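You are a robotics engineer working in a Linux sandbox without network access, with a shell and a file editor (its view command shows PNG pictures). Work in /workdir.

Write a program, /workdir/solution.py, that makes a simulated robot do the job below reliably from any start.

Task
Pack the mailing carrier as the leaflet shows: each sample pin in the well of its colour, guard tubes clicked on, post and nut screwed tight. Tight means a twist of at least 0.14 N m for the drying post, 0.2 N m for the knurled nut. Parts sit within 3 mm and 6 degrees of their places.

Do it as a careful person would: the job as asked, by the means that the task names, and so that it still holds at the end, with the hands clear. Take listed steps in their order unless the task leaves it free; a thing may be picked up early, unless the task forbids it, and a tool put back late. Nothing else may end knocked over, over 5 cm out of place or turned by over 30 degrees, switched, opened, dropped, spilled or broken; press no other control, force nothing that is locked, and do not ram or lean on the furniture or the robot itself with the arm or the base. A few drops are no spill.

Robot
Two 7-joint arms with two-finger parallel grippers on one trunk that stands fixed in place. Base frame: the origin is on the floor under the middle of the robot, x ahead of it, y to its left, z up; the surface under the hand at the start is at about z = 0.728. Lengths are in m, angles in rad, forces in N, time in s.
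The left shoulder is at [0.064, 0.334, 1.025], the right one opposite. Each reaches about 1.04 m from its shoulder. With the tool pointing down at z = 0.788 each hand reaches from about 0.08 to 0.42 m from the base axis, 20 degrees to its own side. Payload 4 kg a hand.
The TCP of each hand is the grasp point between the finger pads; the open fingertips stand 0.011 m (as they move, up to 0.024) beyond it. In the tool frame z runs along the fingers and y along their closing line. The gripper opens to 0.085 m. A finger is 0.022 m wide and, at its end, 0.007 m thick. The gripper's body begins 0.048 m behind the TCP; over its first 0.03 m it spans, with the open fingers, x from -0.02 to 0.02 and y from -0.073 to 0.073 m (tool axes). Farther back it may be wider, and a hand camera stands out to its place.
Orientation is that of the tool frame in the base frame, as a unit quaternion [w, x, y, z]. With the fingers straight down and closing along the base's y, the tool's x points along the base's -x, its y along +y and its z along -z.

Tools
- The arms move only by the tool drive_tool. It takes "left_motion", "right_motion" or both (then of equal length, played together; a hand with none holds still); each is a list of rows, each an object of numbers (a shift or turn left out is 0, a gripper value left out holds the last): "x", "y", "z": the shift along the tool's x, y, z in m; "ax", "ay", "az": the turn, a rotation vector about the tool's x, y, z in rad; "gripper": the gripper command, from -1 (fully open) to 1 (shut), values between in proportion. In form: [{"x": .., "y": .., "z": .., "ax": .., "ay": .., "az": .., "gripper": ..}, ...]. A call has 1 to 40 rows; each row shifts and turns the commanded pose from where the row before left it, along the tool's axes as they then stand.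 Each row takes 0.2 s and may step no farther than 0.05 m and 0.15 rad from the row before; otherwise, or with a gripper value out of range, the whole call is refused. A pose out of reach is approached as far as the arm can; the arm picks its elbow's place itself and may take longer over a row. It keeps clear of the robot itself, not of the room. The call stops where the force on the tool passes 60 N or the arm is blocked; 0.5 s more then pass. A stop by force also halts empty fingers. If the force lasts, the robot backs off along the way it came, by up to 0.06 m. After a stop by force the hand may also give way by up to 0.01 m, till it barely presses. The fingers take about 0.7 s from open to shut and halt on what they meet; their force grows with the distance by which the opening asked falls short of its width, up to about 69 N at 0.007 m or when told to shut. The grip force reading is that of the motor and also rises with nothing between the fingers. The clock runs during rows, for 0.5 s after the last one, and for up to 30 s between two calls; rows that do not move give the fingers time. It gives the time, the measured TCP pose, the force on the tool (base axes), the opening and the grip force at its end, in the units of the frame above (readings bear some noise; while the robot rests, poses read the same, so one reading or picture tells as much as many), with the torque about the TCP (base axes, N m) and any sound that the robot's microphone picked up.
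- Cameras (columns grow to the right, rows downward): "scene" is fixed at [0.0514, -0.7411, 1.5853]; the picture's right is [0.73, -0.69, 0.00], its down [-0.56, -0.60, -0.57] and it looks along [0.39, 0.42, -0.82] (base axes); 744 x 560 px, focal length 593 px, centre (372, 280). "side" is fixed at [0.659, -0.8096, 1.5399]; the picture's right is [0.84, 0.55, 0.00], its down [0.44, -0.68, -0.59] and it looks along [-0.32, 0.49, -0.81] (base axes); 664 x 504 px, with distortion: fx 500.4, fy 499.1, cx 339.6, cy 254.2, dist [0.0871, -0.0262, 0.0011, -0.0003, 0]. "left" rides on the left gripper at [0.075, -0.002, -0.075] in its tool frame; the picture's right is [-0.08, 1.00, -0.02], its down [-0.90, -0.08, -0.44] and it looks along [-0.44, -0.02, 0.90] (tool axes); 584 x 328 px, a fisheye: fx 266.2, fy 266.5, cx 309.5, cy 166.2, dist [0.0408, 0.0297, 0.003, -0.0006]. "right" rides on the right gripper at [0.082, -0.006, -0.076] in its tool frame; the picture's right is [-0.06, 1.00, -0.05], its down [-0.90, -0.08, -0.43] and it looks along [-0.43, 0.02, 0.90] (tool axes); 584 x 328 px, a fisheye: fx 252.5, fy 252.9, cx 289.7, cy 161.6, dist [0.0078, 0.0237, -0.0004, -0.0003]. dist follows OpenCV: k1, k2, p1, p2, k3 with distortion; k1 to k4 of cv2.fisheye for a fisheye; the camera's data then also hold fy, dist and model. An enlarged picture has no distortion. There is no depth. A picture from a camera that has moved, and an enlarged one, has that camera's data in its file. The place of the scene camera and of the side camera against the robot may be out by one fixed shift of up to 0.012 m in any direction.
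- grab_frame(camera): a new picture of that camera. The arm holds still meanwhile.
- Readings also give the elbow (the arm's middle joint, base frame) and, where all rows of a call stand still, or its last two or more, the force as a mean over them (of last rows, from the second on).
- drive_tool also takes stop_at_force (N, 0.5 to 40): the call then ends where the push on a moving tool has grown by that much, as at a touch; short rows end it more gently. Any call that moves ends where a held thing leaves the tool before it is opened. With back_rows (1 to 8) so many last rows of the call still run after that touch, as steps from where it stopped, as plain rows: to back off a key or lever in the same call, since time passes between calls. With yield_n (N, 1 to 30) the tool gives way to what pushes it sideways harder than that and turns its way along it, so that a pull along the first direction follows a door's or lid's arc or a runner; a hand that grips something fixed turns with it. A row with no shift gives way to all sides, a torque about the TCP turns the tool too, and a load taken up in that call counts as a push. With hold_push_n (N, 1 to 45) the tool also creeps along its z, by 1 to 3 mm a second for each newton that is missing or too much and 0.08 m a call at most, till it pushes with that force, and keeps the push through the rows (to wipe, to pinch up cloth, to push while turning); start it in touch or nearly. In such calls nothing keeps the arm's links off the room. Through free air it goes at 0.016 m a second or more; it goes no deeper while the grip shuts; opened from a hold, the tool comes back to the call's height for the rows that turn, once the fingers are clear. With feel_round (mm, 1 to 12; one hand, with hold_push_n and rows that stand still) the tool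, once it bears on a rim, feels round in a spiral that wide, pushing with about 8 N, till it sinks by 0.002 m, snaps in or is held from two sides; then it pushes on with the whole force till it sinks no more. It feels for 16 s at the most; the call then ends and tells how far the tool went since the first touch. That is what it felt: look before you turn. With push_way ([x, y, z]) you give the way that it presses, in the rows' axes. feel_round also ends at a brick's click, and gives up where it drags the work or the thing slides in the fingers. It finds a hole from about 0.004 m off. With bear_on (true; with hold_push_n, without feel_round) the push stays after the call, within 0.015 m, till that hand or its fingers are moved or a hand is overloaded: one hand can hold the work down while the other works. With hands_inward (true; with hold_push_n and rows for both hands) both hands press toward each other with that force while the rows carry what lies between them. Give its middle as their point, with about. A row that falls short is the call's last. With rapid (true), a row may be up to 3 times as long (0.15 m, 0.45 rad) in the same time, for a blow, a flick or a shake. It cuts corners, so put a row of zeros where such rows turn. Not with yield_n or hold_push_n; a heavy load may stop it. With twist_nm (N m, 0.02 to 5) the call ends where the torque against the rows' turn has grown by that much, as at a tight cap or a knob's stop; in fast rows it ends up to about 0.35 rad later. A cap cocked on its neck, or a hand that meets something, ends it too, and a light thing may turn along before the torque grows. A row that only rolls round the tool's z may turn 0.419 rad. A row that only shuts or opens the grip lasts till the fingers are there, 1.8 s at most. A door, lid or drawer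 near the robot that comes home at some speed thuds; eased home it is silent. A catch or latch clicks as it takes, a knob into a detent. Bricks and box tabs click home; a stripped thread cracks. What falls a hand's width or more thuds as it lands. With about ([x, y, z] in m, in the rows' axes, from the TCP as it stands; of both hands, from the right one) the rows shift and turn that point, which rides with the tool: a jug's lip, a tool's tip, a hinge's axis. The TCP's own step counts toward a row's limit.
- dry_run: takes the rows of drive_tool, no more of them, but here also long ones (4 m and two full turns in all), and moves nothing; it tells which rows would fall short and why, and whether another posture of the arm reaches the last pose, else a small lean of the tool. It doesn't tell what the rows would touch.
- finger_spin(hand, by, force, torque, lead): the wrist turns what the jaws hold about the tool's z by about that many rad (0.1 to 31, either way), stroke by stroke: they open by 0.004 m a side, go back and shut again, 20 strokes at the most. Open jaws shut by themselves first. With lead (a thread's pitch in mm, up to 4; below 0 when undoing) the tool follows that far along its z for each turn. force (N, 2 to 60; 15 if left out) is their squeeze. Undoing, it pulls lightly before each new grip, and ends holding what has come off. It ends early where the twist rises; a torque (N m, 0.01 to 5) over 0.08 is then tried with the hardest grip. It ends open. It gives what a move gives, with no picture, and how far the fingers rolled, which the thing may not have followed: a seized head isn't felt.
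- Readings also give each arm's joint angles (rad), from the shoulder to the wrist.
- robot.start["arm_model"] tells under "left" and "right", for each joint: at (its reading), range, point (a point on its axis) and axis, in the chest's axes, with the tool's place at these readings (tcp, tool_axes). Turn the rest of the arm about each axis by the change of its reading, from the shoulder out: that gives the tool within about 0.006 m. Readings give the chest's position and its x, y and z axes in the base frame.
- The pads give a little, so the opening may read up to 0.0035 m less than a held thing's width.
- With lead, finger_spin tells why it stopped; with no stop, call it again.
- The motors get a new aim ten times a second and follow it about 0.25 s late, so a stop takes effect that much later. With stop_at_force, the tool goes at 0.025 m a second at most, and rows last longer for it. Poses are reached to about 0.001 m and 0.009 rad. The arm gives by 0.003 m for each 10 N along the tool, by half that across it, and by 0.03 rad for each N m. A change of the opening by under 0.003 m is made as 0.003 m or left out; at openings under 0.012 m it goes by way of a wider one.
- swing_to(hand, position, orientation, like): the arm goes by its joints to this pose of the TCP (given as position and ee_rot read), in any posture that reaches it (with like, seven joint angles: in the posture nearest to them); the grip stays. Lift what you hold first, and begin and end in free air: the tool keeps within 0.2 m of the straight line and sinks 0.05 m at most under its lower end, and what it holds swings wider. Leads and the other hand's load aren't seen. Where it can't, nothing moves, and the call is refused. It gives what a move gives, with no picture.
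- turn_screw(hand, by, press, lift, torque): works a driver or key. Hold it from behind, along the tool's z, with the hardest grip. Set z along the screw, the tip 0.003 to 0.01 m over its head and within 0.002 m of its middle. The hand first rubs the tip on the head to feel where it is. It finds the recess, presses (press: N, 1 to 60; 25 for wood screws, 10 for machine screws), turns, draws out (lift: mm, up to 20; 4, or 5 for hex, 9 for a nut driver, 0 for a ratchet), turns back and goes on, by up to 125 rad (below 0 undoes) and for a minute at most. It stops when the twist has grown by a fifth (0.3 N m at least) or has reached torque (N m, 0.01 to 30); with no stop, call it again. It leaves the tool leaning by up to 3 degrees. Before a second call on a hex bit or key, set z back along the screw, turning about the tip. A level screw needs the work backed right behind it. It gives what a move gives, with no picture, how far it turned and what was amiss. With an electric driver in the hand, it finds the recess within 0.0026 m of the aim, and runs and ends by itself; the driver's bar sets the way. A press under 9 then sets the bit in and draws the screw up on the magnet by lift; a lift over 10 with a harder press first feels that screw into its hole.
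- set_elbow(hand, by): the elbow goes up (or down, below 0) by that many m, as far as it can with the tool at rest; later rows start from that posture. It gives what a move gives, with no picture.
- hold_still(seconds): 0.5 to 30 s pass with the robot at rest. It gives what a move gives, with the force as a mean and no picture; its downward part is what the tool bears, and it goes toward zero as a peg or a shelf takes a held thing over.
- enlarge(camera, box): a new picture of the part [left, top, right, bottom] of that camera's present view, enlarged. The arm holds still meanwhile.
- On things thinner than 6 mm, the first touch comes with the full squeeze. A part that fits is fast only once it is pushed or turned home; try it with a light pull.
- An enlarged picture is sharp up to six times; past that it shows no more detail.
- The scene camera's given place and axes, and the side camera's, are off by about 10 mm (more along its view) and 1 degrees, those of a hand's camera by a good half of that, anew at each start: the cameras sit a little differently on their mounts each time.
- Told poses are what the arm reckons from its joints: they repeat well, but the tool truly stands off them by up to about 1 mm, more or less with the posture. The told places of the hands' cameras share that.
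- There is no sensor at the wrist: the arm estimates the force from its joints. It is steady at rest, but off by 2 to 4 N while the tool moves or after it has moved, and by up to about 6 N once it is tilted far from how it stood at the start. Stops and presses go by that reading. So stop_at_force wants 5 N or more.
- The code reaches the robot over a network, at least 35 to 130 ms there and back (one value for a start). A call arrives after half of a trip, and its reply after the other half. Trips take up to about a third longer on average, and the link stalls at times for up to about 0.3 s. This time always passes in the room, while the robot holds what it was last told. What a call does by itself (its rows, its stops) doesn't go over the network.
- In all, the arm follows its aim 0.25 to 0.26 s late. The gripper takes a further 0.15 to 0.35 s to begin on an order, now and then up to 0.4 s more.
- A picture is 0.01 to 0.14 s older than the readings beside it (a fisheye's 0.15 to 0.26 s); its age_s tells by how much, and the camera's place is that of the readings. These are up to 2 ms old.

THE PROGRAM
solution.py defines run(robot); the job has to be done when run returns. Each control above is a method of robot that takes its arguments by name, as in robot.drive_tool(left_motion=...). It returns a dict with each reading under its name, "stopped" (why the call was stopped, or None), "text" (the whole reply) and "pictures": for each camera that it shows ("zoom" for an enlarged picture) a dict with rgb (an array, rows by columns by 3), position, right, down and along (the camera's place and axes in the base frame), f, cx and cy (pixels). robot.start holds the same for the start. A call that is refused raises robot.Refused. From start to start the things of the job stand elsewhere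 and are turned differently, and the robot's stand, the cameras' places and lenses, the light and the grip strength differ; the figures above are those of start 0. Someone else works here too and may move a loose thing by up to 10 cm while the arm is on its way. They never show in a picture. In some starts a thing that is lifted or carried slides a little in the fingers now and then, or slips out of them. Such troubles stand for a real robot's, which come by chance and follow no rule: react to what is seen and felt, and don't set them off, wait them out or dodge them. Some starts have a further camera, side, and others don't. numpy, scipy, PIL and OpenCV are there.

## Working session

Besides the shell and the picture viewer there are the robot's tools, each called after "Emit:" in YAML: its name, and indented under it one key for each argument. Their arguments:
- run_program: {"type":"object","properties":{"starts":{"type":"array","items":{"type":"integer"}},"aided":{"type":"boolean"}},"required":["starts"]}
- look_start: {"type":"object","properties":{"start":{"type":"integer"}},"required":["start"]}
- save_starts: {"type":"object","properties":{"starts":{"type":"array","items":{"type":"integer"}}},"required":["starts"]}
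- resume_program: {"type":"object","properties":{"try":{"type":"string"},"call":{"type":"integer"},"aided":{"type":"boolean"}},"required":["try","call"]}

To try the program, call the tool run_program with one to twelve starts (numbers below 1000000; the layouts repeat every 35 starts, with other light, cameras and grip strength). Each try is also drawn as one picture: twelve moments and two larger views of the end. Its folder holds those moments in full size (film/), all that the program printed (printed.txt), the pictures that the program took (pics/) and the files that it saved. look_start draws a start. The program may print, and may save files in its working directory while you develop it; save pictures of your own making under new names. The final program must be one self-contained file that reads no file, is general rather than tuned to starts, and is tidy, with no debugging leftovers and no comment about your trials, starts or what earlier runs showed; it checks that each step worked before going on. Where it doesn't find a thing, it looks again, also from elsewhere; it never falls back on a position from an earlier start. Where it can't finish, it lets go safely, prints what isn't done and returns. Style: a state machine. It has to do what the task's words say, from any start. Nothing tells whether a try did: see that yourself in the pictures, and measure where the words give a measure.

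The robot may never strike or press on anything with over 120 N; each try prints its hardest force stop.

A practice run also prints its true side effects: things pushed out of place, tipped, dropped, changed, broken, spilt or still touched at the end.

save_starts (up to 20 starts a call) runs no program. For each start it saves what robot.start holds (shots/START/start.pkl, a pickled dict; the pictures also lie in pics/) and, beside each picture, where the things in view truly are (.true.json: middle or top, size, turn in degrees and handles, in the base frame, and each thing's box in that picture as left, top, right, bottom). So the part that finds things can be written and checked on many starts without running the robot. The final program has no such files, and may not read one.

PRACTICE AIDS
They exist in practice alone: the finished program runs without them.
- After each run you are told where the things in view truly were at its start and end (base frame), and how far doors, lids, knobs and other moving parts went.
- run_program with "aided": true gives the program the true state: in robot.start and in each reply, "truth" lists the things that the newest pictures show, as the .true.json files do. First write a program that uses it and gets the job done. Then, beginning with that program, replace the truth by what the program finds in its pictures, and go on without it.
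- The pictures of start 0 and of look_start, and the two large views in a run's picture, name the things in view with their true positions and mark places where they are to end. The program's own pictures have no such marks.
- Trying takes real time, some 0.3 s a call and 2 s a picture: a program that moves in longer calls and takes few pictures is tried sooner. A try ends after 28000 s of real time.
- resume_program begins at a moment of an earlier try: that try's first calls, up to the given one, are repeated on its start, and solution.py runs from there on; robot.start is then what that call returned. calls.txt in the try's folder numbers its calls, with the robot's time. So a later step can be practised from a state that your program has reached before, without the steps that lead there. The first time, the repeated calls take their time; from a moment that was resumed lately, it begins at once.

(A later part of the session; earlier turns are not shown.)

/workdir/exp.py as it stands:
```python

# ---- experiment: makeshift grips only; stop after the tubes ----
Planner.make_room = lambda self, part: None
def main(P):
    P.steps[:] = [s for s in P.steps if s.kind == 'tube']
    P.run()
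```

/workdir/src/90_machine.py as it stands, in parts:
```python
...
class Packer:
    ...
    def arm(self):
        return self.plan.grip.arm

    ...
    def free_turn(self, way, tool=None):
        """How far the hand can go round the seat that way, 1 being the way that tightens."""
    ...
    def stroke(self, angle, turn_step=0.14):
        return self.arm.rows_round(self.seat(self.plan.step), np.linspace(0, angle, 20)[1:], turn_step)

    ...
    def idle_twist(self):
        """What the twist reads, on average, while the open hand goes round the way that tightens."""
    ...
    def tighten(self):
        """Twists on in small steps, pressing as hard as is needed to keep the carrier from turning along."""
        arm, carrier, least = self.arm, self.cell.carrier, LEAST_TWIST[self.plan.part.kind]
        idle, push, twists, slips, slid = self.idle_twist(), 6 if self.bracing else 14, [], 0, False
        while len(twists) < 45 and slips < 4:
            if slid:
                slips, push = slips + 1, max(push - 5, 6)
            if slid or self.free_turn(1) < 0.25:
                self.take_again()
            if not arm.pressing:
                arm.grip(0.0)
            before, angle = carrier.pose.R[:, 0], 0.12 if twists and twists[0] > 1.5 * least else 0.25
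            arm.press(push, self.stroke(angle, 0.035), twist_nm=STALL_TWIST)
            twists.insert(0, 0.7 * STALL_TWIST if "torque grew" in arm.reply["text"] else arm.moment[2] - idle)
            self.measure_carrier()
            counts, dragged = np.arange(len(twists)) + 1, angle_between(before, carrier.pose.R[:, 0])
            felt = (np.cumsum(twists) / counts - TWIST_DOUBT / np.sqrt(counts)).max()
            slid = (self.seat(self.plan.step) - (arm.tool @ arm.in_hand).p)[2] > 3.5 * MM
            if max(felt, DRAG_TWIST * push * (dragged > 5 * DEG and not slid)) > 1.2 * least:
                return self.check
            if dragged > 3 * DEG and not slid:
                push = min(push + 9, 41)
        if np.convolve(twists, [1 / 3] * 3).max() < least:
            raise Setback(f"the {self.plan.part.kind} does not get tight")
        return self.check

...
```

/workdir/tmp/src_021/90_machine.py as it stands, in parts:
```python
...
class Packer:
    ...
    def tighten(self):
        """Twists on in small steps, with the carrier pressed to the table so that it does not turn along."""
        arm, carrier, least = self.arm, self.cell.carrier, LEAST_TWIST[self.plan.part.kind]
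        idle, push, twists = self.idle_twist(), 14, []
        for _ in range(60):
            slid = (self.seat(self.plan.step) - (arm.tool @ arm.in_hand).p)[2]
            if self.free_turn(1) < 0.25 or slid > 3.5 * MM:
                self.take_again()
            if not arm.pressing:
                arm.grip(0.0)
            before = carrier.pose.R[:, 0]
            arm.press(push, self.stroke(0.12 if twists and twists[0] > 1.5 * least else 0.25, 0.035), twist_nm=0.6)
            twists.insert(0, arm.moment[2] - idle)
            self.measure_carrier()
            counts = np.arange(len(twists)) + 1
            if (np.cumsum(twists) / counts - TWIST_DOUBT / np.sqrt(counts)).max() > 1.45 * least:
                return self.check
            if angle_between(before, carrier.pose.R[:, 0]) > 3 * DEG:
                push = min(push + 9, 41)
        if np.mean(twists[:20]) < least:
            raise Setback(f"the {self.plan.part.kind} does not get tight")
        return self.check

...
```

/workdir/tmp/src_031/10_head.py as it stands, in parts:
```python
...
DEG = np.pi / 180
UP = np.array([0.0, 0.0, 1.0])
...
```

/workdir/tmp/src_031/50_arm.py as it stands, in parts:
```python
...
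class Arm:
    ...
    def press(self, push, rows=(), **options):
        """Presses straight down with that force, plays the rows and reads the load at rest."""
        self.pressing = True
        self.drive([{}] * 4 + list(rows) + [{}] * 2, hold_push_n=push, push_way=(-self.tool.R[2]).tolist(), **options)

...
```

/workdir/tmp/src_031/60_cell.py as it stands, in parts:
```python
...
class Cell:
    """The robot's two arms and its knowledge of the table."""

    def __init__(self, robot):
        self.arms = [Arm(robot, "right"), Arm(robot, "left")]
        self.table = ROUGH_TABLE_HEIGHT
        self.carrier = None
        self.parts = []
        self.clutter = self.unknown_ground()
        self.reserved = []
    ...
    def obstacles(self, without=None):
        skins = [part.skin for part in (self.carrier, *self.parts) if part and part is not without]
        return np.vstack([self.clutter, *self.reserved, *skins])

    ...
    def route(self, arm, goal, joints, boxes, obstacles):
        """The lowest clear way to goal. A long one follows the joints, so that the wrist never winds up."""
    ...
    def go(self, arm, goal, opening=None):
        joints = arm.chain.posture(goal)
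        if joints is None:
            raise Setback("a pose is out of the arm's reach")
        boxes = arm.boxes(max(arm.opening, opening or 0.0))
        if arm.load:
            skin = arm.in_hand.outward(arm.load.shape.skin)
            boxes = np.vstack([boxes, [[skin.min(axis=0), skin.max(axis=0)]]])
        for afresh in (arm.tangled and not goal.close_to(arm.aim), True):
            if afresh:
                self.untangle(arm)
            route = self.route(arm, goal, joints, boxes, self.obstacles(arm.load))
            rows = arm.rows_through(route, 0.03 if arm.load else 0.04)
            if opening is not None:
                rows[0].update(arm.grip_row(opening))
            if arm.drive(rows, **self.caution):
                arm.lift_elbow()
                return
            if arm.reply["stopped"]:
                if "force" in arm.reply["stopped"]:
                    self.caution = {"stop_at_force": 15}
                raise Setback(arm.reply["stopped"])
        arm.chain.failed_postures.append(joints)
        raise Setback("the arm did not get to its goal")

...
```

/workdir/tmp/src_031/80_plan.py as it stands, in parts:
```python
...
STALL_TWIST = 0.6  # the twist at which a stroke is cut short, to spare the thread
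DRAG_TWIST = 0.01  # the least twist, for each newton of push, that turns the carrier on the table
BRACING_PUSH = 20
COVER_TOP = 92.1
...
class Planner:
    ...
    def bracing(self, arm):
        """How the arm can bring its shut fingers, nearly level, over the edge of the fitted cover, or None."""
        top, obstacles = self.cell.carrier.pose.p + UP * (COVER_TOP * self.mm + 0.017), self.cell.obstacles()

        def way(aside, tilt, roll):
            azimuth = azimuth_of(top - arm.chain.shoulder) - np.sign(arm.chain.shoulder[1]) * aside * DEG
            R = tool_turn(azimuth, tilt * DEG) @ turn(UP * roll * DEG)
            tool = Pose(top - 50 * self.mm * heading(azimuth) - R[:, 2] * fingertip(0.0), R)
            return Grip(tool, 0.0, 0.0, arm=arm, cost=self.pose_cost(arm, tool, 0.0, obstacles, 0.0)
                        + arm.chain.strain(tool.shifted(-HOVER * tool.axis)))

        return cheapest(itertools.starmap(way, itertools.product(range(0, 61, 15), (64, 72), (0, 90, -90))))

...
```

```bash
cd /workdir && python - <<'E'
import re
def sub(f,a,b):
    s=open(f).read(); assert s.count(a)==1,(f,a,s.count(a)); open(f,'w').write(s.replace(a,b))
sub('src/60_cell.py','return np.vstack([self.clutter, *self.reserved, *skins])','return np.vstack([self.clutter, *skins])')
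sub('src/60_cell.py','route = self.route(arm, goal, joints, boxes, self.obstacles(arm.load))','route = self.route(arm, goal, joints, boxes, np.vstack([self.obstacles(arm.load), *self.reserved]))')
sub('src/60_cell.py','''    """The robot's two arms and its knowledge of the table."""''','''    """The robot's two arms and its knowledge of the table. reserved is room that is kept for a hand at work."""''')
sub('src/80_plan.py','''        top, obstacles = self.cell.carrier.pose.p + UP * (COVER_TOP * self.mm + 0.017), self.cell.obstacles()
''','''        top = self.cell.carrier.pose.p + UP * (COVER_TOP * self.mm + 0.017)
        obstacles = np.vstack([self.cell.obstacles(), *self.cell.reserved])
''')
sub('src/80_plan.py','DRAG_TWIST = 0.01 ','DRAG_TWIST = 0.006 ')
sub('src/90_machine.py','''        idle, push, twists, slips, slid = self.idle_twist(), 6 if self.bracing else 14, [], 0, False
        while len(twists) < 45 and slips < 4:
''','''        idle, push = self.idle_twist(), 6 if self.bracing else 14
        twists, slips, slid, stride = [], 0, False, 0.25
        while len(twists) < 70 and slips < 4:
''')
sub('src/90_machine.py','''            if slid or self.free_turn(1) < 0.25:
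''','''            if slid or self.free_turn(1) < stride:
''')
sub('src/90_machine.py','''            before, angle = carrier.pose.R[:, 0], 0.12 if twists and twists[0] > 1.5 * least else 0.25
            arm.press(push, self.stroke(angle, 0.035), twist_nm=STALL_TWIST)
''','''            before = carrier.pose.R[:, 0]
            arm.press(push, self.stroke(min(stride, self.free_turn(1)), 0.035), twist_nm=STALL_TWIST)
''')
sub('src/90_machine.py','''                push = min(push + 9, 41)
''','''                push = min(push + 9, 41)
            stride = 0.12 if twists[0] > 1.5 * least or dragged > DEG else 0.25
''')
E
sed -n '/def tighten/,/def check/p' src/90_machine.py; ./build.sh dev; python -c "import solution"; rm -rf tmp/src_032; cp -r src tmp/src_032
```

```text
    def tighten(self):
        """Twists on in small steps, pressing as hard as is needed to keep the carrier from turning along."""
        arm, carrier, least = self.arm, self.cell.carrier, LEAST_TWIST[self.plan.part.kind]
        idle, push = self.idle_twist(), 6 if self.bracing else 14
        twists, slips, slid, stride = [], 0, False, 0.25
        while len(twists) < 70 and slips < 4:
            if slid:
                slips, push = slips + 1, max(push - 5, 6)
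            if slid or self.free_turn(1) < stride:
                self.take_again()
            if not arm.pressing:
                arm.grip(0.0)
            before = carrier.pose.R[:, 0]
            arm.press(push, self.stroke(min(stride, self.free_turn(1)), 0.035), twist_nm=STALL_TWIST)
            twists.insert(0, 0.7 * STALL_TWIST if "torque grew" in arm.reply["text"] else arm.moment[2] - idle)
            self.measure_carrier()
            counts, dragged = np.arange(len(twists)) + 1, angle_between(before, carrier.pose.R[:, 0])
            felt = (np.cumsum(twists) / counts - TWIST_DOUBT / np.sqrt(counts)).max()
            slid = (self.seat(self.plan.step) - (arm.tool @ arm.in_hand).p)[2] > 3.5 * MM
            if max(felt, DRAG_TWIST * push * (dragged > 5 * DEG and not slid)) > 1.2 * least:
                return self.check
            if dragged > 3 * DEG and not slid:
                push = min(push + 9, 41)
            stride = 0.12 if twists[0] > 1.5 * least or dragged > DEG else 0.25
        if np.convolve(twists, [1 / 3] * 3).max() < least:
            raise Setback(f"the {self.plan.part.kind} does not get tight")
        return self.check

    def check(self):
-rw-r--r-- 1 agent agent 122628 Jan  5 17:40 solution.py
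```

Emit:
run_program:
  starts: [168,174,164,170,172,140,150,152,145,158,161,171]

```text
start 168: the program ran to its end; ended at 2032 s after 1228 calls; force stops 0; side effects: none; picture: runs/032_start168/film.png
truly, at the start (base frame, m): carrier base middle [0.619, -0.045, 0.756], turned -83.0 degrees; red sample pin middle [0.464, -0.102, 0.763], turned 32.0 degrees; yellow sample pin middle [0.663, 0.134, 0.763], turned 174.0 degrees; green sample pin middle [0.382, 0.176, 0.763], turned 130.0 degrees; blue sample pin middle [0.353, 0.035, 0.763], turned -174.0 degrees; orange sample pin middle [0.518, 0.208, 0.763], turned 161.0 degrees; purple sample pin middle [0.358, 0.102, 0.763], turned -73.0 degrees; carrier cover middle [0.587, -0.306, 0.788], turned -93.0 degrees; sealing washer middle [0.553, -0.173, 0.744], turned 105.0 degrees; guard tube middle [0.63, -0.179, 0.751], turned -129.0 degrees; guard tube middle [0.386, -0.184, 0.761], turned 123.0 degrees; guard tube middle [0.576, -0.204, 0.751], turned -134.0 degrees; guard tube middle [0.43, 0.0, 0.751], turned 114.0 degrees; guard tube middle [0.394, -0.071, 0.751], turned 174.0 degrees; guard tube middle [0.482, -0.163, 0.751], turned 44.0 degrees; drying post middle [0.615, 0.123, 0.812], turned 169.0 degrees
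truly, at the end (base frame, m): carrier base middle [0.62, -0.045, 0.756], turned -84.0 degrees; red sample pin middle [0.577, -0.027, 0.784], turned 70.0 degrees; yellow sample pin middle [0.582, -0.073, 0.784], turned 35.0 degrees; green sample pin middle [0.625, -0.092, 0.784], turned 10.0 degrees; blue sample pin middle [0.663, -0.064, 0.784], turned -135.0 degrees; orange sample pin middle [0.658, -0.017, 0.784], turned -160.0 degrees; purple sample pin middle [0.615, 0.002, 0.784], turned -73.0 degrees; carrier cover middle [0.62, -0.046, 0.804], turned -74.0 degrees; sealing washer middle [0.62, -0.045, 0.856], turned 124.0 degrees; guard tube middle [0.582, -0.073, 0.799], turned 167.0 degrees; guard tube middle [0.625, -0.092, 0.799], turned 93.0 degrees; guard tube middle [0.577, -0.027, 0.799], turned 21.0 degrees; guard tube middle [0.663, -0.064, 0.799], turned -166.0 degrees; guard tube middle [0.658, -0.017, 0.799], turned 134.0 degrees; guard tube middle [0.615, 0.002, 0.799], turned 164.0 degrees; drying post middle [0.62, -0.045, 0.817], turned -105.0 degrees
the carrier is packed
sim 2031.9 calls 1228 real 4260 {'drive_tool': 2140, 'set_elbow': 26, 'hold_still': 362, 'enlarge': 534} cpu 507

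start 174: the program ran to its end; ended at 2131 s after 1246 calls; force stops 0; side effects: none; picture: runs/032_start174/film.png
truly, at the start (base frame, m): carrier base middle [0.709, -0.008, 0.738], turned -81.0 degrees; red sample pin middle [0.383, -0.002, 0.744], turned 46.0 degrees; yellow sample pin middle [0.42, 0.141, 0.744], turned 112.0 degrees; green sample pin middle [0.345, 0.065, 0.744], turned -157.0 degrees; blue sample pin middle [0.6, -0.085, 0.744], turned 85.0 degrees; orange sample pin middle [0.528, -0.215, 0.744], turned 154.0 degrees; purple sample pin middle [0.479, -0.041, 0.744], turned -136.0 degrees; carrier cover middle [0.857, -0.182, 0.769], turned -56.0 degrees; sealing washer middle [0.551, -0.09, 0.726], turned -124.0 degrees; guard tube middle [0.697, -0.251, 0.742], turned -113.0 degrees; guard tube middle [0.618, -0.193, 0.742], turned 125.0 degrees; guard tube middle [0.784, -0.284, 0.738], turned 57.0 degrees; guard tube middle [0.706, -0.178, 0.738], turned 56.0 degrees; guard tube middle [0.498, -0.106, 0.733], turned 3.0 degrees; guard tube middle [0.671, -0.393, 0.733], turned -122.0 degrees; drying post middle [0.602, 0.193, 0.791], turned 134.0 degrees
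truly, at the end (base frame, m): carrier base middle [0.709, -0.008, 0.738], turned -82.0 degrees; red sample pin middle [0.667, 0.009, 0.765], turned -14.0 degrees; yellow sample pin middle [0.674, -0.035, 0.765], turned 112.0 degrees; green sample pin middle [0.716, -0.052, 0.765], turned 102.0 degrees; blue sample pin middle [0.751, -0.024, 0.765], turned 85.0 degrees; orange sample pin middle [0.744, 0.02, 0.765], turned 174.0 degrees; purple sample pin middle [0.702, 0.037, 0.765], turned -176.0 degrees; carrier cover middle [0.71, -0.008, 0.784], turned -36.0 degrees; sealing washer middle [0.709, -0.008, 0.835], turned 176.0 degrees; guard tube middle [0.702, 0.037, 0.779], turned -125.0 degrees; guard tube middle [0.751, -0.024, 0.779], turned -110.0 degrees; guard tube middle [0.667, 0.009, 0.779], turned -42.0 degrees; guard tube middle [0.674, -0.035, 0.779], turned 174.0 degrees; guard tube middle [0.744, 0.02, 0.779], turned 142.0 degrees; guard tube middle [0.716, -0.052, 0.779], turned -141.0 degrees; drying post middle [0.709, -0.008, 0.796], turned 46.0 degrees
the carrier is packed
sim 2131.3 calls 1246 real 3858 {'drive_tool': 1836, 'set_elbow': 24, 'hold_still': 262, 'enlarge': 406} cpu 558

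start 164: the program ran to its end; ended at 2033 s after 1252 calls; force stops 0; side effects: none; picture: runs/032_start164/film.png
truly, at the start (base frame, m): carrier base middle [0.522, -0.254, 0.745], turned -4.0 degrees; red sample pin middle [0.379, -0.259, 0.751], turned 118.0 degrees; yellow sample pin middle [0.47, -0.003, 0.751], turned 127.0 degrees; green sample pin middle [0.642, -0.191, 0.751], turned 103.0 degrees; blue sample pin middle [0.421, -0.309, 0.751], turned 60.0 degrees; orange sample pin middle [0.346, -0.147, 0.751], turned 177.0 degrees; purple sample pin middle [0.387, -0.025, 0.751], turned -47.0 degrees; carrier cover middle [0.618, -0.445, 0.776], turned 3.0 degrees; sealing washer middle [0.593, 0.015, 0.732], turned -149.0 degrees; guard tube middle [0.438, -0.603, 0.75], turned -51.0 degrees; guard tube middle [0.36, -0.462, 0.739], turned -83.0 degrees; guard tube middle [0.536, -0.619, 0.739], turned -178.0 degrees; guard tube middle [0.538, -0.453, 0.739], turned 15.0 degrees; guard tube middle [0.557, -0.55, 0.739], turned 162.0 degrees; guard tube middle [0.451, -0.457, 0.75], turned -13.0 degrees; drying post middle [0.633, -0.091, 0.8], turned -133.0 degrees
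truly, at the end (base frame, m): carrier base middle [0.525, -0.254, 0.745], turned -9.0 degrees; red sample pin middle [0.495, -0.291, 0.773], turned 94.0 degrees; yellow sample pin middle [0.542, -0.298, 0.773], turned 63.0 degrees; green sample pin middle [0.572, -0.261, 0.773], turned 118.0 degrees; blue sample pin middle [0.554, -0.217, 0.773], turned 66.0 degrees; orange sample pin middle [0.507, -0.21, 0.773], turned 93.0 degrees; purple sample pin middle [0.478, -0.247, 0.773], turned 68.0 degrees; carrier cover middle [0.525, -0.255, 0.792], turned 21.0 degrees; sealing washer middle [0.525, -0.254, 0.845], turned 166.0 degrees; guard tube middle [0.542, -0.298, 0.788], turned -13.0 degrees; guard tube middle [0.554, -0.217, 0.788], turned -127.0 degrees; guard tube middle [0.507, -0.21, 0.788], turned -102.0 degrees; guard tube middle [0.478, -0.247, 0.788], turned -107.0 degrees; guard tube middle [0.572, -0.261, 0.788], turned -23.0 degrees; guard tube middle [0.495, -0.291, 0.788], turned 119.0 degrees; drying post middle [0.525, -0.254, 0.806], turned -55.0 degrees
carry: [953] stopped in row 4 (right hand): the held thing left the tool; the commanded pose is now the measured one
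carry: [971] stopped in row 4 (right hand): the held thing left the tool; the commanded pose is now the measured one
the carrier is packed
sim 2033.3 calls 1252 real 4263 {'drive_tool': 2221, 'set_elbow': 15, 'hold_still': 386, 'enlarge': 505} cpu 486

start 170: the program ran to its end; ended at 2121 s after 1280 calls; force stops 0; side effects: none; picture: runs/032_start170/film.png
truly, at the start (base frame, m): carrier base middle [0.615, 0.122, 0.742], turned -49.0 degrees; red sample pin middle [0.479, 0.388, 0.748], turned -150.0 degrees; yellow sample pin middle [0.44, 0.048, 0.748], turned 12.0 degrees; green sample pin middle [0.411, 0.337, 0.748], turned -83.0 degrees; blue sample pin middle [0.622, 0.284, 0.748], turned 37.0 degrees; orange sample pin middle [0.571, 0.355, 0.748], turned 177.0 degrees; purple sample pin middle [0.684, 0.022, 0.748], turned -14.0 degrees; carrier cover middle [0.893, -0.061, 0.772], turned -132.0 degrees; sealing washer middle [0.344, 0.218, 0.73], turned 137.0 degrees; guard tube middle [0.379, 0.08, 0.737], turned 48.0 degrees; guard tube middle [0.776, 0.175, 0.737], turned -18.0 degrees; guard tube middle [0.604, -0.078, 0.746], turned -49.0 degrees; guard tube middle [0.535, 0.022, 0.737], turned 56.0 degrees; guard tube middle [0.818, 0.045, 0.737], turned 152.0 degrees; guard tube middle [0.506, -0.074, 0.737], turned 33.0 degrees; drying post middle [0.507, 0.262, 0.794], turned -129.0 degrees
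truly, at the end (base frame, m): carrier base middle [0.618, 0.121, 0.742], turned -53.0 degrees; red sample pin middle [0.574, 0.115, 0.768], turned 166.0 degrees; yellow sample pin middle [0.601, 0.08, 0.768], turned 8.0 degrees; green sample pin middle [0.645, 0.085, 0.768], turned -48.0 degrees; blue sample pin middle [0.662, 0.127, 0.768], turned 13.0 degrees; orange sample pin middle [0.635, 0.162, 0.768], turned -107.0 degrees; purple sample pin middle [0.591, 0.156, 0.768], turned -18.0 degrees; carrier cover middle [0.618, 0.12, 0.787], turned -52.0 degrees; sealing washer middle [0.618, 0.121, 0.837], turned 155.0 degrees; guard tube middle [0.601, 0.08, 0.782], turned -106.0 degrees; guard tube middle [0.574, 0.115, 0.782], turned 71.0 degrees; guard tube middle [0.662, 0.127, 0.782], turned -133.0 degrees; guard tube middle [0.591, 0.156, 0.782], turned -48.0 degrees; guard tube middle [0.645, 0.085, 0.782], turned 168.0 degrees; guard tube middle [0.635, 0.162, 0.782], turned -111.0 degrees; drying post middle [0.618, 0.121, 0.8], turned 44.0 degrees
take: [555] the tube has shifted
the carrier is packed
sim 2120.6 calls 1280 real 3995 {'drive_tool': 2039, 'hold_still': 358, 'enlarge': 500, 'set_elbow': 36} cpu 439

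start 172: the program ran to its end; ended at 3618 s after 1321 calls; force stops 0; side effects: none; picture: runs/032_start172/film.png
truly, at the start (base frame, m): carrier base middle [0.444, -0.326, 0.749], turned -95.0 degrees; red sample pin middle [0.603, -0.144, 0.755], turned 116.0 degrees; yellow sample pin middle [0.259, -0.37, 0.755], turned -25.0 degrees; green sample pin middle [0.352, -0.238, 0.755], turned 24.0 degrees; blue sample pin middle [0.57, -0.429, 0.755], turned -85.0 degrees; orange sample pin middle [0.273, -0.161, 0.755], turned -27.0 degrees; purple sample pin middle [0.344, -0.029, 0.755], turned -140.0 degrees; carrier cover middle [0.502, -0.523, 0.78], turned -79.0 degrees; sealing washer middle [0.602, -0.203, 0.737], turned -104.0 degrees; guard tube middle [0.578, -0.343, 0.744], turned 134.0 degrees; guard tube middle [0.461, -0.627, 0.744], turned 38.0 degrees; guard tube middle [0.306, -0.317, 0.744], turned 82.0 degrees; guard tube middle [0.355, -0.656, 0.744], turned 58.0 degrees; guard tube middle [0.296, -0.507, 0.754], turned 60.0 degrees; guard tube middle [0.388, -0.595, 0.744], turned 87.0 degrees; drying post middle [0.502, -0.156, 0.804], turned -91.0 degrees
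truly, at the end (base frame, m): carrier base middle [0.444, -0.326, 0.749], turned -95.0 degrees; red sample pin middle [0.406, -0.299, 0.777], turned 76.0 degrees; yellow sample pin middle [0.403, -0.345, 0.777], turned -64.0 degrees; green sample pin middle [0.44, -0.372, 0.777], turned -57.0 degrees; blue sample pin middle [0.482, -0.353, 0.777], turned -125.0 degrees; orange sample pin middle [0.486, -0.307, 0.777], turned 13.0 degrees; purple sample pin middle [0.449, -0.28, 0.777], turned 161.0 degrees; carrier cover middle [0.587, -0.568, 0.78], turned -79.0 degrees; sealing washer middle [0.602, -0.203, 0.737], turned -104.0 degrees; guard tube middle [0.406, -0.299, 0.791], turned -126.0 degrees; guard tube middle [0.44, -0.372, 0.791], turned 94.0 degrees; guard tube middle [0.486, -0.307, 0.791], turned 101.0 degrees; guard tube middle [0.449, -0.28, 0.791], turned 122.0 degrees; guard tube middle [0.482, -0.353, 0.791], turned -36.0 degrees; guard tube middle [0.071, -0.155, 0.057], turned -75.0 degrees; drying post middle [0.502, -0.156, 0.804], turned -91.0 degrees
choose: [305] there is no pin that can be taken
approach: [618] the arm did not get to its goal
carry: [727] stopped in row 4 (left hand): the held thing left the tool; the commanded pose is now the measured one
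choose: [1008] there is no tube that can be taken
choose: [1159] there is no tube that can be taken
choose: [1232] there is no tube that can be taken
choose: [1236] there is no tube that can be taken
choose: [1240] there is no tube that can be taken
choose: [1321] there is no tube that can be taken
Traceback (most recent call last):
  File "solution.py", line 2411, in run
    try: main(P)
         ~~~~^^^
  File "solution.py", line 2417, in main
    def main(P): P.run()
                 ~~~~~^^
  File "solution.py", line 1781, in run
    state = state() if self.attempts < self.PATIENCE else self.give_up()
            ~~~~~^^
  File "solution.py", line 2392, in state
    if SPY.t > LIMIT: raise RuntimeError('time limit')
                      ^^^^^^^^^^^^^^^^^^^^^^^^^^^^^^^^
RuntimeError: time limit

sim 3617.5 calls 1321 real 6569 {'drive_tool': 1678, 'hold_still': 258, 'enlarge': 1561, 'set_elbow': 49, 'swing_to': 10} cpu 2250

start 140: the program ran to its end; ended at 2667 s after 1495 calls; force stops 0; side effects: none; picture: runs/032_start140/film.png
truly, at the start (base frame, m): carrier base middle [0.508, -0.239, 0.744], turned 107.0 degrees; red sample pin middle [0.277, -0.045, 0.75], turned -95.0 degrees; yellow sample pin middle [0.29, -0.21, 0.75], turned 69.0 degrees; green sample pin middle [0.35, -0.288, 0.75], turned 89.0 degrees; blue sample pin middle [0.311, 0.006, 0.75], turned 91.0 degrees; orange sample pin middle [0.303, -0.282, 0.75], turned -94.0 degrees; purple sample pin middle [0.406, 0.02, 0.75], turned -94.0 degrees; carrier cover middle [0.574, -0.406, 0.775], turned -75.0 degrees; sealing washer middle [0.274, -0.461, 0.732], turned 46.0 degrees; guard tube middle [0.316, -0.524, 0.739], turned 103.0 degrees; guard tube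 middle [0.544, -0.571, 0.739], turned -30.0 degrees; guard tube middle [0.519, -0.607, 0.739], turned 131.0 degrees; guard tube middle [0.36, -0.197, 0.739], turned 161.0 degrees; guard tube middle [0.299, -0.413, 0.739], turned 99.0 degrees; guard tube middle [0.375, -0.454, 0.749], turned 158.0 degrees; drying post middle [0.504, -0.069, 0.798], turned -54.0 degrees
truly, at the end (base frame, m): carrier base middle [0.511, -0.238, 0.744], turned 103.0 degrees; red sample pin middle [0.554, -0.252, 0.771], turned -38.0 degrees; yellow sample pin middle [0.544, -0.208, 0.771], turned 4.0 degrees; green sample pin middle [0.501, -0.194, 0.771], turned 83.0 degrees; blue sample pin middle [0.467, -0.225, 0.771], turned 25.0 degrees; orange sample pin middle [0.478, -0.269, 0.771], turned 152.0 degrees; purple sample pin middle [0.521, -0.282, 0.771], turned 104.0 degrees; carrier cover middle [0.511, -0.239, 0.79], turned -57.0 degrees; sealing washer middle [0.511, -0.239, 0.841], turned 164.0 degrees; guard tube middle [0.501, -0.194, 0.785], turned 121.0 degrees; guard tube middle [0.521, -0.282, 0.785], turned -54.0 degrees; guard tube middle [0.544, -0.208, 0.785], turned -153.0 degrees; guard tube middle [0.554, -0.252, 0.785], turned 155.0 degrees; guard tube middle [0.467, -0.225, 0.785], turned 69.0 degrees; guard tube middle [0.478, -0.269, 0.785], turned 119.0 degrees; drying post middle [0.511, -0.238, 0.803], turned -35.0 degrees
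carry: [202] stopped in row 7 (right hand): the held thing left the tool; the commanded pose is now the measured one
the carrier is packed
sim 2667.3 calls 1495 real 5118 {'drive_tool': 2494, 'hold_still': 397, 'enlarge': 606, 'set_elbow': 30} cpu 768

start 150: the program ran to its end; ended at 1897 s after 1200 calls; force stops 0; side effects: none; picture: runs/032_start150/film.png
truly, at the start (base frame, m): carrier base middle [0.492, -0.029, 0.745], turned -65.0 degrees; red sample pin middle [0.452, 0.274, 0.751], turned 2.0 degrees; yellow sample pin middle [0.27, 0.183, 0.751], turned -29.0 degrees; green sample pin middle [0.345, 0.047, 0.751], turned -56.0 degrees; blue sample pin middle [0.474, 0.143, 0.757], turned 69.0 degrees; orange sample pin middle [0.521, 0.257, 0.751], turned 116.0 degrees; purple sample pin middle [0.591, 0.234, 0.751], turned 74.0 degrees; carrier cover middle [0.557, -0.271, 0.775], turned -6.0 degrees; sealing washer middle [0.249, 0.085, 0.733], turned 104.0 degrees; guard tube middle [0.296, -0.246, 0.751], turned 157.0 degrees; guard tube middle [0.266, -0.1, 0.74], turned -40.0 degrees; guard tube middle [0.403, -0.157, 0.751], turned -13.0 degrees; guard tube middle [0.288, 0.069, 0.74], turned -165.0 degrees; guard tube middle [0.34, -0.002, 0.74], turned 88.0 degrees; guard tube middle [0.229, -0.33, 0.74], turned -161.0 degrees; drying post middle [0.538, 0.152, 0.798], turned 174.0 degrees
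truly, at the end (base frame, m): carrier base middle [0.493, -0.027, 0.745], turned -68.0 degrees; red sample pin middle [0.449, -0.02, 0.772], turned -162.0 degrees; yellow sample pin middle [0.466, -0.062, 0.772], turned -72.0 degrees; green sample pin middle [0.51, -0.069, 0.772], turned -140.0 degrees; blue sample pin middle [0.538, -0.033, 0.772], turned 65.0 degrees; orange sample pin middle [0.521, 0.008, 0.772], turned 13.0 degrees; purple sample pin middle [0.476, 0.015, 0.772], turned -10.0 degrees; carrier cover middle [0.493, -0.027, 0.79], turned 33.0 degrees; sealing washer middle [0.493, -0.026, 0.841], turned 81.0 degrees; guard tube middle [0.466, -0.062, 0.786], turned -178.0 degrees; guard tube middle [0.476, 0.015, 0.786], turned 158.0 degrees; guard tube middle [0.538, -0.033, 0.786], turned -14.0 degrees; guard tube middle [0.51, -0.069, 0.786], turned 32.0 degrees; guard tube middle [0.521, 0.008, 0.786], turned -174.0 degrees; guard tube middle [0.449, -0.02, 0.786], turned 15.0 degrees; drying post middle [0.493, -0.027, 0.803], turned 10.0 degrees
take: [363] the tube has shifted
the carrier is packed
sim 1896.8 calls 1200 real 3578 {'drive_tool': 2000, 'hold_still': 369, 'enlarge': 453, 'set_elbow': 20} cpu 279

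start 152: the program ran to its end; ended at 2033 s after 1314 calls; force stops 0; side effects: none; picture: runs/032_start152/film.png
truly, at the start (base frame, m): carrier base middle [0.567, -0.066, 0.754], turned -4.0 degrees; red sample pin middle [0.431, 0.222, 0.76], turned 66.0 degrees; yellow sample pin middle [0.69, 0.139, 0.76], turned -51.0 degrees; green sample pin middle [0.431, -0.016, 0.76], turned 66.0 degrees; blue sample pin middle [0.387, -0.025, 0.76], turned -11.0 degrees; orange sample pin middle [0.365, 0.144, 0.76], turned -1.0 degrees; purple sample pin middle [0.581, -0.172, 0.76], turned 12.0 degrees; carrier cover middle [0.575, -0.289, 0.784], turned -95.0 degrees; sealing washer middle [0.604, 0.22, 0.742], turned -134.0 degrees; guard tube middle [0.371, -0.074, 0.749], turned -15.0 degrees; guard tube middle [0.443, -0.372, 0.759], turned 126.0 degrees; guard tube middle [0.669, -0.303, 0.749], turned -110.0 degrees; guard tube middle [0.337, -0.168, 0.749], turned -101.0 degrees; guard tube middle [0.399, -0.171, 0.759], turned 123.0 degrees; guard tube middle [0.468, -0.111, 0.749], turned -116.0 degrees; drying post middle [0.625, 0.148, 0.807], turned -113.0 degrees
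truly, at the end (base frame, m): carrier base middle [0.57, -0.067, 0.754], turned -14.0 degrees; red sample pin middle [0.539, -0.099, 0.781], turned 94.0 degrees; yellow sample pin middle [0.582, -0.11, 0.781], turned 157.0 degrees; green sample pin middle [0.613, -0.078, 0.781], turned 55.0 degrees; blue sample pin middle [0.601, -0.035, 0.781], turned -1.0 degrees; orange sample pin middle [0.558, -0.025, 0.781], turned 48.0 degrees; purple sample pin middle [0.527, -0.056, 0.781], turned -58.0 degrees; carrier cover middle [0.57, -0.067, 0.799], turned -75.0 degrees; sealing washer middle [0.57, -0.067, 0.85], turned -74.0 degrees; guard tube middle [0.601, -0.035, 0.795], turned 55.0 degrees; guard tube middle [0.539, -0.099, 0.795], turned 91.0 degrees; guard tube middle [0.527, -0.056, 0.795], turned -136.0 degrees; guard tube middle [0.558, -0.025, 0.795], turned 106.0 degrees; guard tube middle [0.582, -0.11, 0.795], turned 33.0 degrees; guard tube middle [0.613, -0.078, 0.795], turned 41.0 degrees; drying post middle [0.57, -0.067, 0.812], turned -32.0 degrees
the carrier is packed
sim 2033.4 calls 1314 real 3908 {'drive_tool': 1987, 'set_elbow': 24, 'hold_still': 349, 'enlarge': 487} cpu 422

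start 145: the program ran to its end; ended at 1871 s after 1202 calls; force stops 0; side effects: none; picture: runs/032_start145/film.png
truly, at the start (base frame, m): carrier base middle [0.623, -0.06, 0.737], turned 153.0 degrees; red sample pin middle [0.323, 0.037, 0.743], turned -90.0 degrees; yellow sample pin middle [0.49, -0.096, 0.743], turned 110.0 degrees; green sample pin middle [0.457, 0.164, 0.743], turned -15.0 degrees; blue sample pin middle [0.392, 0.065, 0.743], turned 8.0 degrees; orange sample pin middle [0.528, -0.151, 0.743], turned 173.0 degrees; purple sample pin middle [0.358, -0.112, 0.743], turned 68.0 degrees; carrier cover middle [0.785, -0.201, 0.767], turned 46.0 degrees; sealing washer middle [0.524, -0.195, 0.725], turned -157.0 degrees; guard tube middle [0.642, -0.325, 0.742], turned -60.0 degrees; guard tube middle [0.501, -0.232, 0.732], turned 150.0 degrees; guard tube middle [0.724, -0.421, 0.732], turned -79.0 degrees; guard tube middle [0.562, -0.311, 0.732], turned -75.0 degrees; guard tube middle [0.726, -0.345, 0.742], turned 37.0 degrees; guard tube middle [0.611, -0.417, 0.732], turned -48.0 degrees; drying post middle [0.501, 0.039, 0.79], turned -106.0 degrees
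truly, at the end (base frame, m): carrier base middle [0.639, -0.057, 0.737], turned 141.0 degrees; red sample pin middle [0.681, -0.041, 0.764], turned 97.0 degrees; yellow sample pin middle [0.646, -0.013, 0.764], turned 178.0 degrees; green sample pin middle [0.604, -0.029, 0.764], turned -47.0 degrees; blue sample pin middle [0.597, -0.074, 0.764], turned -142.0 degrees; orange sample pin middle [0.632, -0.102, 0.764], turned 98.0 degrees; purple sample pin middle [0.674, -0.085, 0.764], turned 32.0 degrees; carrier cover middle [0.639, -0.058, 0.782], turned 64.0 degrees; sealing washer middle [0.639, -0.058, 0.833], turned -79.0 degrees; guard tube middle [0.681, -0.041, 0.778], turned -137.0 degrees; guard tube middle [0.674, -0.085, 0.778], turned 37.0 degrees; guard tube middle [0.597, -0.074, 0.778], turned 63.0 degrees; guard tube middle [0.604, -0.029, 0.778], turned 1.0 degrees; guard tube middle [0.632, -0.102, 0.778], turned 172.0 degrees; guard tube middle [0.646, -0.013, 0.778], turned 100.0 degrees; drying post middle [0.639, -0.057, 0.795], turned -39.0 degrees
the carrier is packed
sim 1870.7 calls 1202 real 3720 {'drive_tool': 2102, 'set_elbow': 23, 'hold_still': 363, 'enlarge': 441} cpu 307

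start 158: the program ran to its end; ended at 1854 s after 1143 calls; force stops 0; side effects: none; picture: runs/032_start158/film.png
truly, at the start (base frame, m): carrier base middle [0.629, 0.042, 0.748], turned 48.0 degrees; red sample pin middle [0.512, 0.319, 0.755], turned 118.0 degrees; yellow sample pin middle [0.644, 0.234, 0.755], turned 73.0 degrees; green sample pin middle [0.678, 0.2, 0.755], turned -14.0 degrees; blue sample pin middle [0.584, 0.156, 0.755], turned 78.0 degrees; orange sample pin middle [0.475, 0.008, 0.755], turned 117.0 degrees; purple sample pin middle [0.549, -0.163, 0.755], turned -30.0 degrees; carrier cover middle [0.817, -0.016, 0.78], turned -42.0 degrees; sealing washer middle [0.339, 0.048, 0.736], turned -56.0 degrees; guard tube middle [0.724, 0.14, 0.743], turned 155.0 degrees; guard tube middle [0.865, -0.145, 0.743], turned -64.0 degrees; guard tube middle [0.58, -0.095, 0.743], turned 79.0 degrees; guard tube middle [0.655, -0.045, 0.743], turned 142.0 degrees; guard tube middle [0.521, -0.107, 0.743], turned -54.0 degrees; guard tube middle [0.74, -0.261, 0.752], turned 70.0 degrees; drying post middle [0.53, 0.231, 0.803], turned 175.0 degrees
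truly, at the end (base frame, m): carrier base middle [0.629, 0.042, 0.748], turned 48.0 degrees; red sample pin middle [0.644, -0.002, 0.776], turned 78.0 degrees; yellow sample pin middle [0.675, 0.032, 0.776], turned 15.0 degrees; green sample pin middle [0.661, 0.076, 0.776], turned 6.0 degrees; blue sample pin middle [0.615, 0.086, 0.776], turned 98.0 degrees; orange sample pin middle [0.584, 0.051, 0.776], turned 176.0 degrees; purple sample pin middle [0.598, 0.007, 0.776], turned -70.0 degrees; carrier cover middle [0.63, 0.042, 0.795], turned -41.0 degrees; sealing washer middle [0.63, 0.042, 0.848], turned -95.0 degrees; guard tube middle [0.675, 0.032, 0.791], turned -144.0 degrees; guard tube middle [0.584, 0.051, 0.791], turned 1.0 degrees; guard tube middle [0.615, 0.086, 0.791], turned 159.0 degrees; guard tube middle [0.644, -0.002, 0.791], turned -29.0 degrees; guard tube middle [0.661, 0.076, 0.791], turned 146.0 degrees; guard tube middle [0.598, 0.007, 0.791], turned -135.0 degrees; drying post middle [0.629, 0.042, 0.809], turned 30.0 degrees
the carrier is packed
sim 1853.7 calls 1143 real 3529 {'drive_tool': 1861, 'hold_still': 330, 'enlarge': 395, 'set_elbow': 13} cpu 341

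start 161: the program ran to its end; ended at 2144 s after 1247 calls; force stops 0; side effects: none; picture: runs/032_start161/film.png
truly, at the start (base frame, m): carrier base middle [0.599, -0.071, 0.736], turned -41.0 degrees; red sample pin middle [0.68, -0.152, 0.743], turned -20.0 degrees; yellow sample pin middle [0.471, -0.104, 0.743], turned 172.0 degrees; green sample pin middle [0.436, -0.16, 0.743], turned -112.0 degrees; blue sample pin middle [0.717, -0.207, 0.743], turned -86.0 degrees; orange sample pin middle [0.512, -0.268, 0.743], turned 116.0 degrees; purple sample pin middle [0.397, 0.1, 0.743], turned -122.0 degrees; carrier cover middle [0.863, -0.203, 0.767], turned -59.0 degrees; sealing washer middle [0.318, 0.051, 0.724], turned -8.0 degrees; guard tube middle [0.704, 0.019, 0.731], turned 119.0 degrees; guard tube middle [0.524, -0.195, 0.731], turned -178.0 degrees; guard tube middle [0.726, -0.29, 0.741], turned 27.0 degrees; guard tube middle [0.749, -0.156, 0.731], turned 128.0 degrees; guard tube middle [0.551, -0.218, 0.731], turned 1.0 degrees; guard tube middle [0.661, -0.352, 0.741], turned -154.0 degrees; drying post middle [0.531, 0.075, 0.789], turned -9.0 degrees
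truly, at the end (base frame, m): carrier base middle [0.613, -0.082, 0.736], turned -69.0 degrees; red sample pin middle [0.568, -0.075, 0.763], turned -7.0 degrees; yellow sample pin middle [0.585, -0.117, 0.763], turned 163.0 degrees; green sample pin middle [0.629, -0.124, 0.763], turned -121.0 degrees; blue sample pin middle [0.657, -0.089, 0.763], turned -136.0 degrees; orange sample pin middle [0.64, -0.047, 0.763], turned 107.0 degrees; purple sample pin middle [0.596, -0.04, 0.763], turned 129.0 degrees; carrier cover middle [0.613, -0.083, 0.782], turned -42.0 degrees; sealing washer middle [0.613, -0.083, 0.832], turned -51.0 degrees; guard tube middle [0.568, -0.075, 0.777], turned 95.0 degrees; guard tube middle [0.64, -0.047, 0.777], turned 93.0 degrees; guard tube middle [0.657, -0.089, 0.777], turned -93.0 degrees; guard tube middle [0.596, -0.04, 0.777], turned 153.0 degrees; guard tube middle [0.629, -0.124, 0.777], turned -180.0 degrees; guard tube middle [0.585, -0.117, 0.777], turned -168.0 degrees; drying post middle [0.613, -0.082, 0.794], turned -24.0 degrees
the carrier is packed
sim 2143.8 calls 1247 real 4350 {'drive_tool': 2317, 'set_elbow': 24, 'hold_still': 411, 'enlarge': 504} cpu 454

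start 171: the program ran to its end; ended at 2273 s after 1274 calls; force stops 0; side effects: none; picture: runs/032_start171/film.png
truly, at the start (base frame, m): carrier base middle [0.438, -0.093, 0.741], turned -76.0 degrees; red sample pin middle [0.577, -0.052, 0.747], turned -29.0 degrees; yellow sample pin middle [0.62, 0.092, 0.747], turned 46.0 degrees; green sample pin middle [0.448, 0.197, 0.747], turned 15.0 degrees; blue sample pin middle [0.272, 0.137, 0.747], turned -45.0 degrees; orange sample pin middle [0.597, 0.016, 0.747], turned 81.0 degrees; purple sample pin middle [0.34, -0.108, 0.747], turned 77.0 degrees; carrier cover middle [0.511, -0.291, 0.772], turned -88.0 degrees; sealing washer middle [0.32, -0.026, 0.729], turned -86.0 degrees; guard tube middle [0.262, -0.208, 0.736], turned -9.0 degrees; guard tube middle [0.33, -0.161, 0.736], turned 91.0 degrees; guard tube middle [0.38, -0.265, 0.746], turned -150.0 degrees; guard tube middle [0.349, -0.066, 0.736], turned -52.0 degrees; guard tube middle [0.509, -0.397, 0.736], turned -134.0 degrees; guard tube middle [0.356, -0.395, 0.746], turned -123.0 degrees; drying post middle [0.541, 0.127, 0.795], turned -179.0 degrees
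truly, at the end (base frame, m): carrier base middle [0.44, -0.092, 0.741], turned -78.0 degrees; red sample pin middle [0.397, -0.078, 0.768], turned -11.0 degrees; yellow sample pin middle [0.406, -0.123, 0.768], turned -35.0 degrees; green sample pin middle [0.45, -0.137, 0.768], turned 8.0 degrees; blue sample pin middle [0.484, -0.107, 0.768], turned -47.0 degrees; orange sample pin middle [0.474, -0.061, 0.768], turned -21.0 degrees; purple sample pin middle [0.431, -0.047, 0.768], turned 56.0 degrees; carrier cover middle [0.44, -0.093, 0.787], turned -69.0 degrees; sealing washer middle [0.44, -0.093, 0.839], turned -167.0 degrees; guard tube middle [0.406, -0.123, 0.783], turned -103.0 degrees; guard tube middle [0.484, -0.107, 0.783], turned 30.0 degrees; guard tube middle [0.45, -0.137, 0.783], turned -126.0 degrees; guard tube middle [0.474, -0.061, 0.783], turned 25.0 degrees; guard tube middle [0.397, -0.078, 0.783], turned -42.0 degrees; guard tube middle [0.431, -0.047, 0.783], turned 157.0 degrees; drying post middle [0.44, -0.092, 0.8], turned 50.0 degrees
the carrier is packed
sim 2273.0 calls 1274 real 4557 {'drive_tool': 2280, 'hold_still': 380, 'enlarge': 506, 'set_elbow': 33} cpu 591
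```

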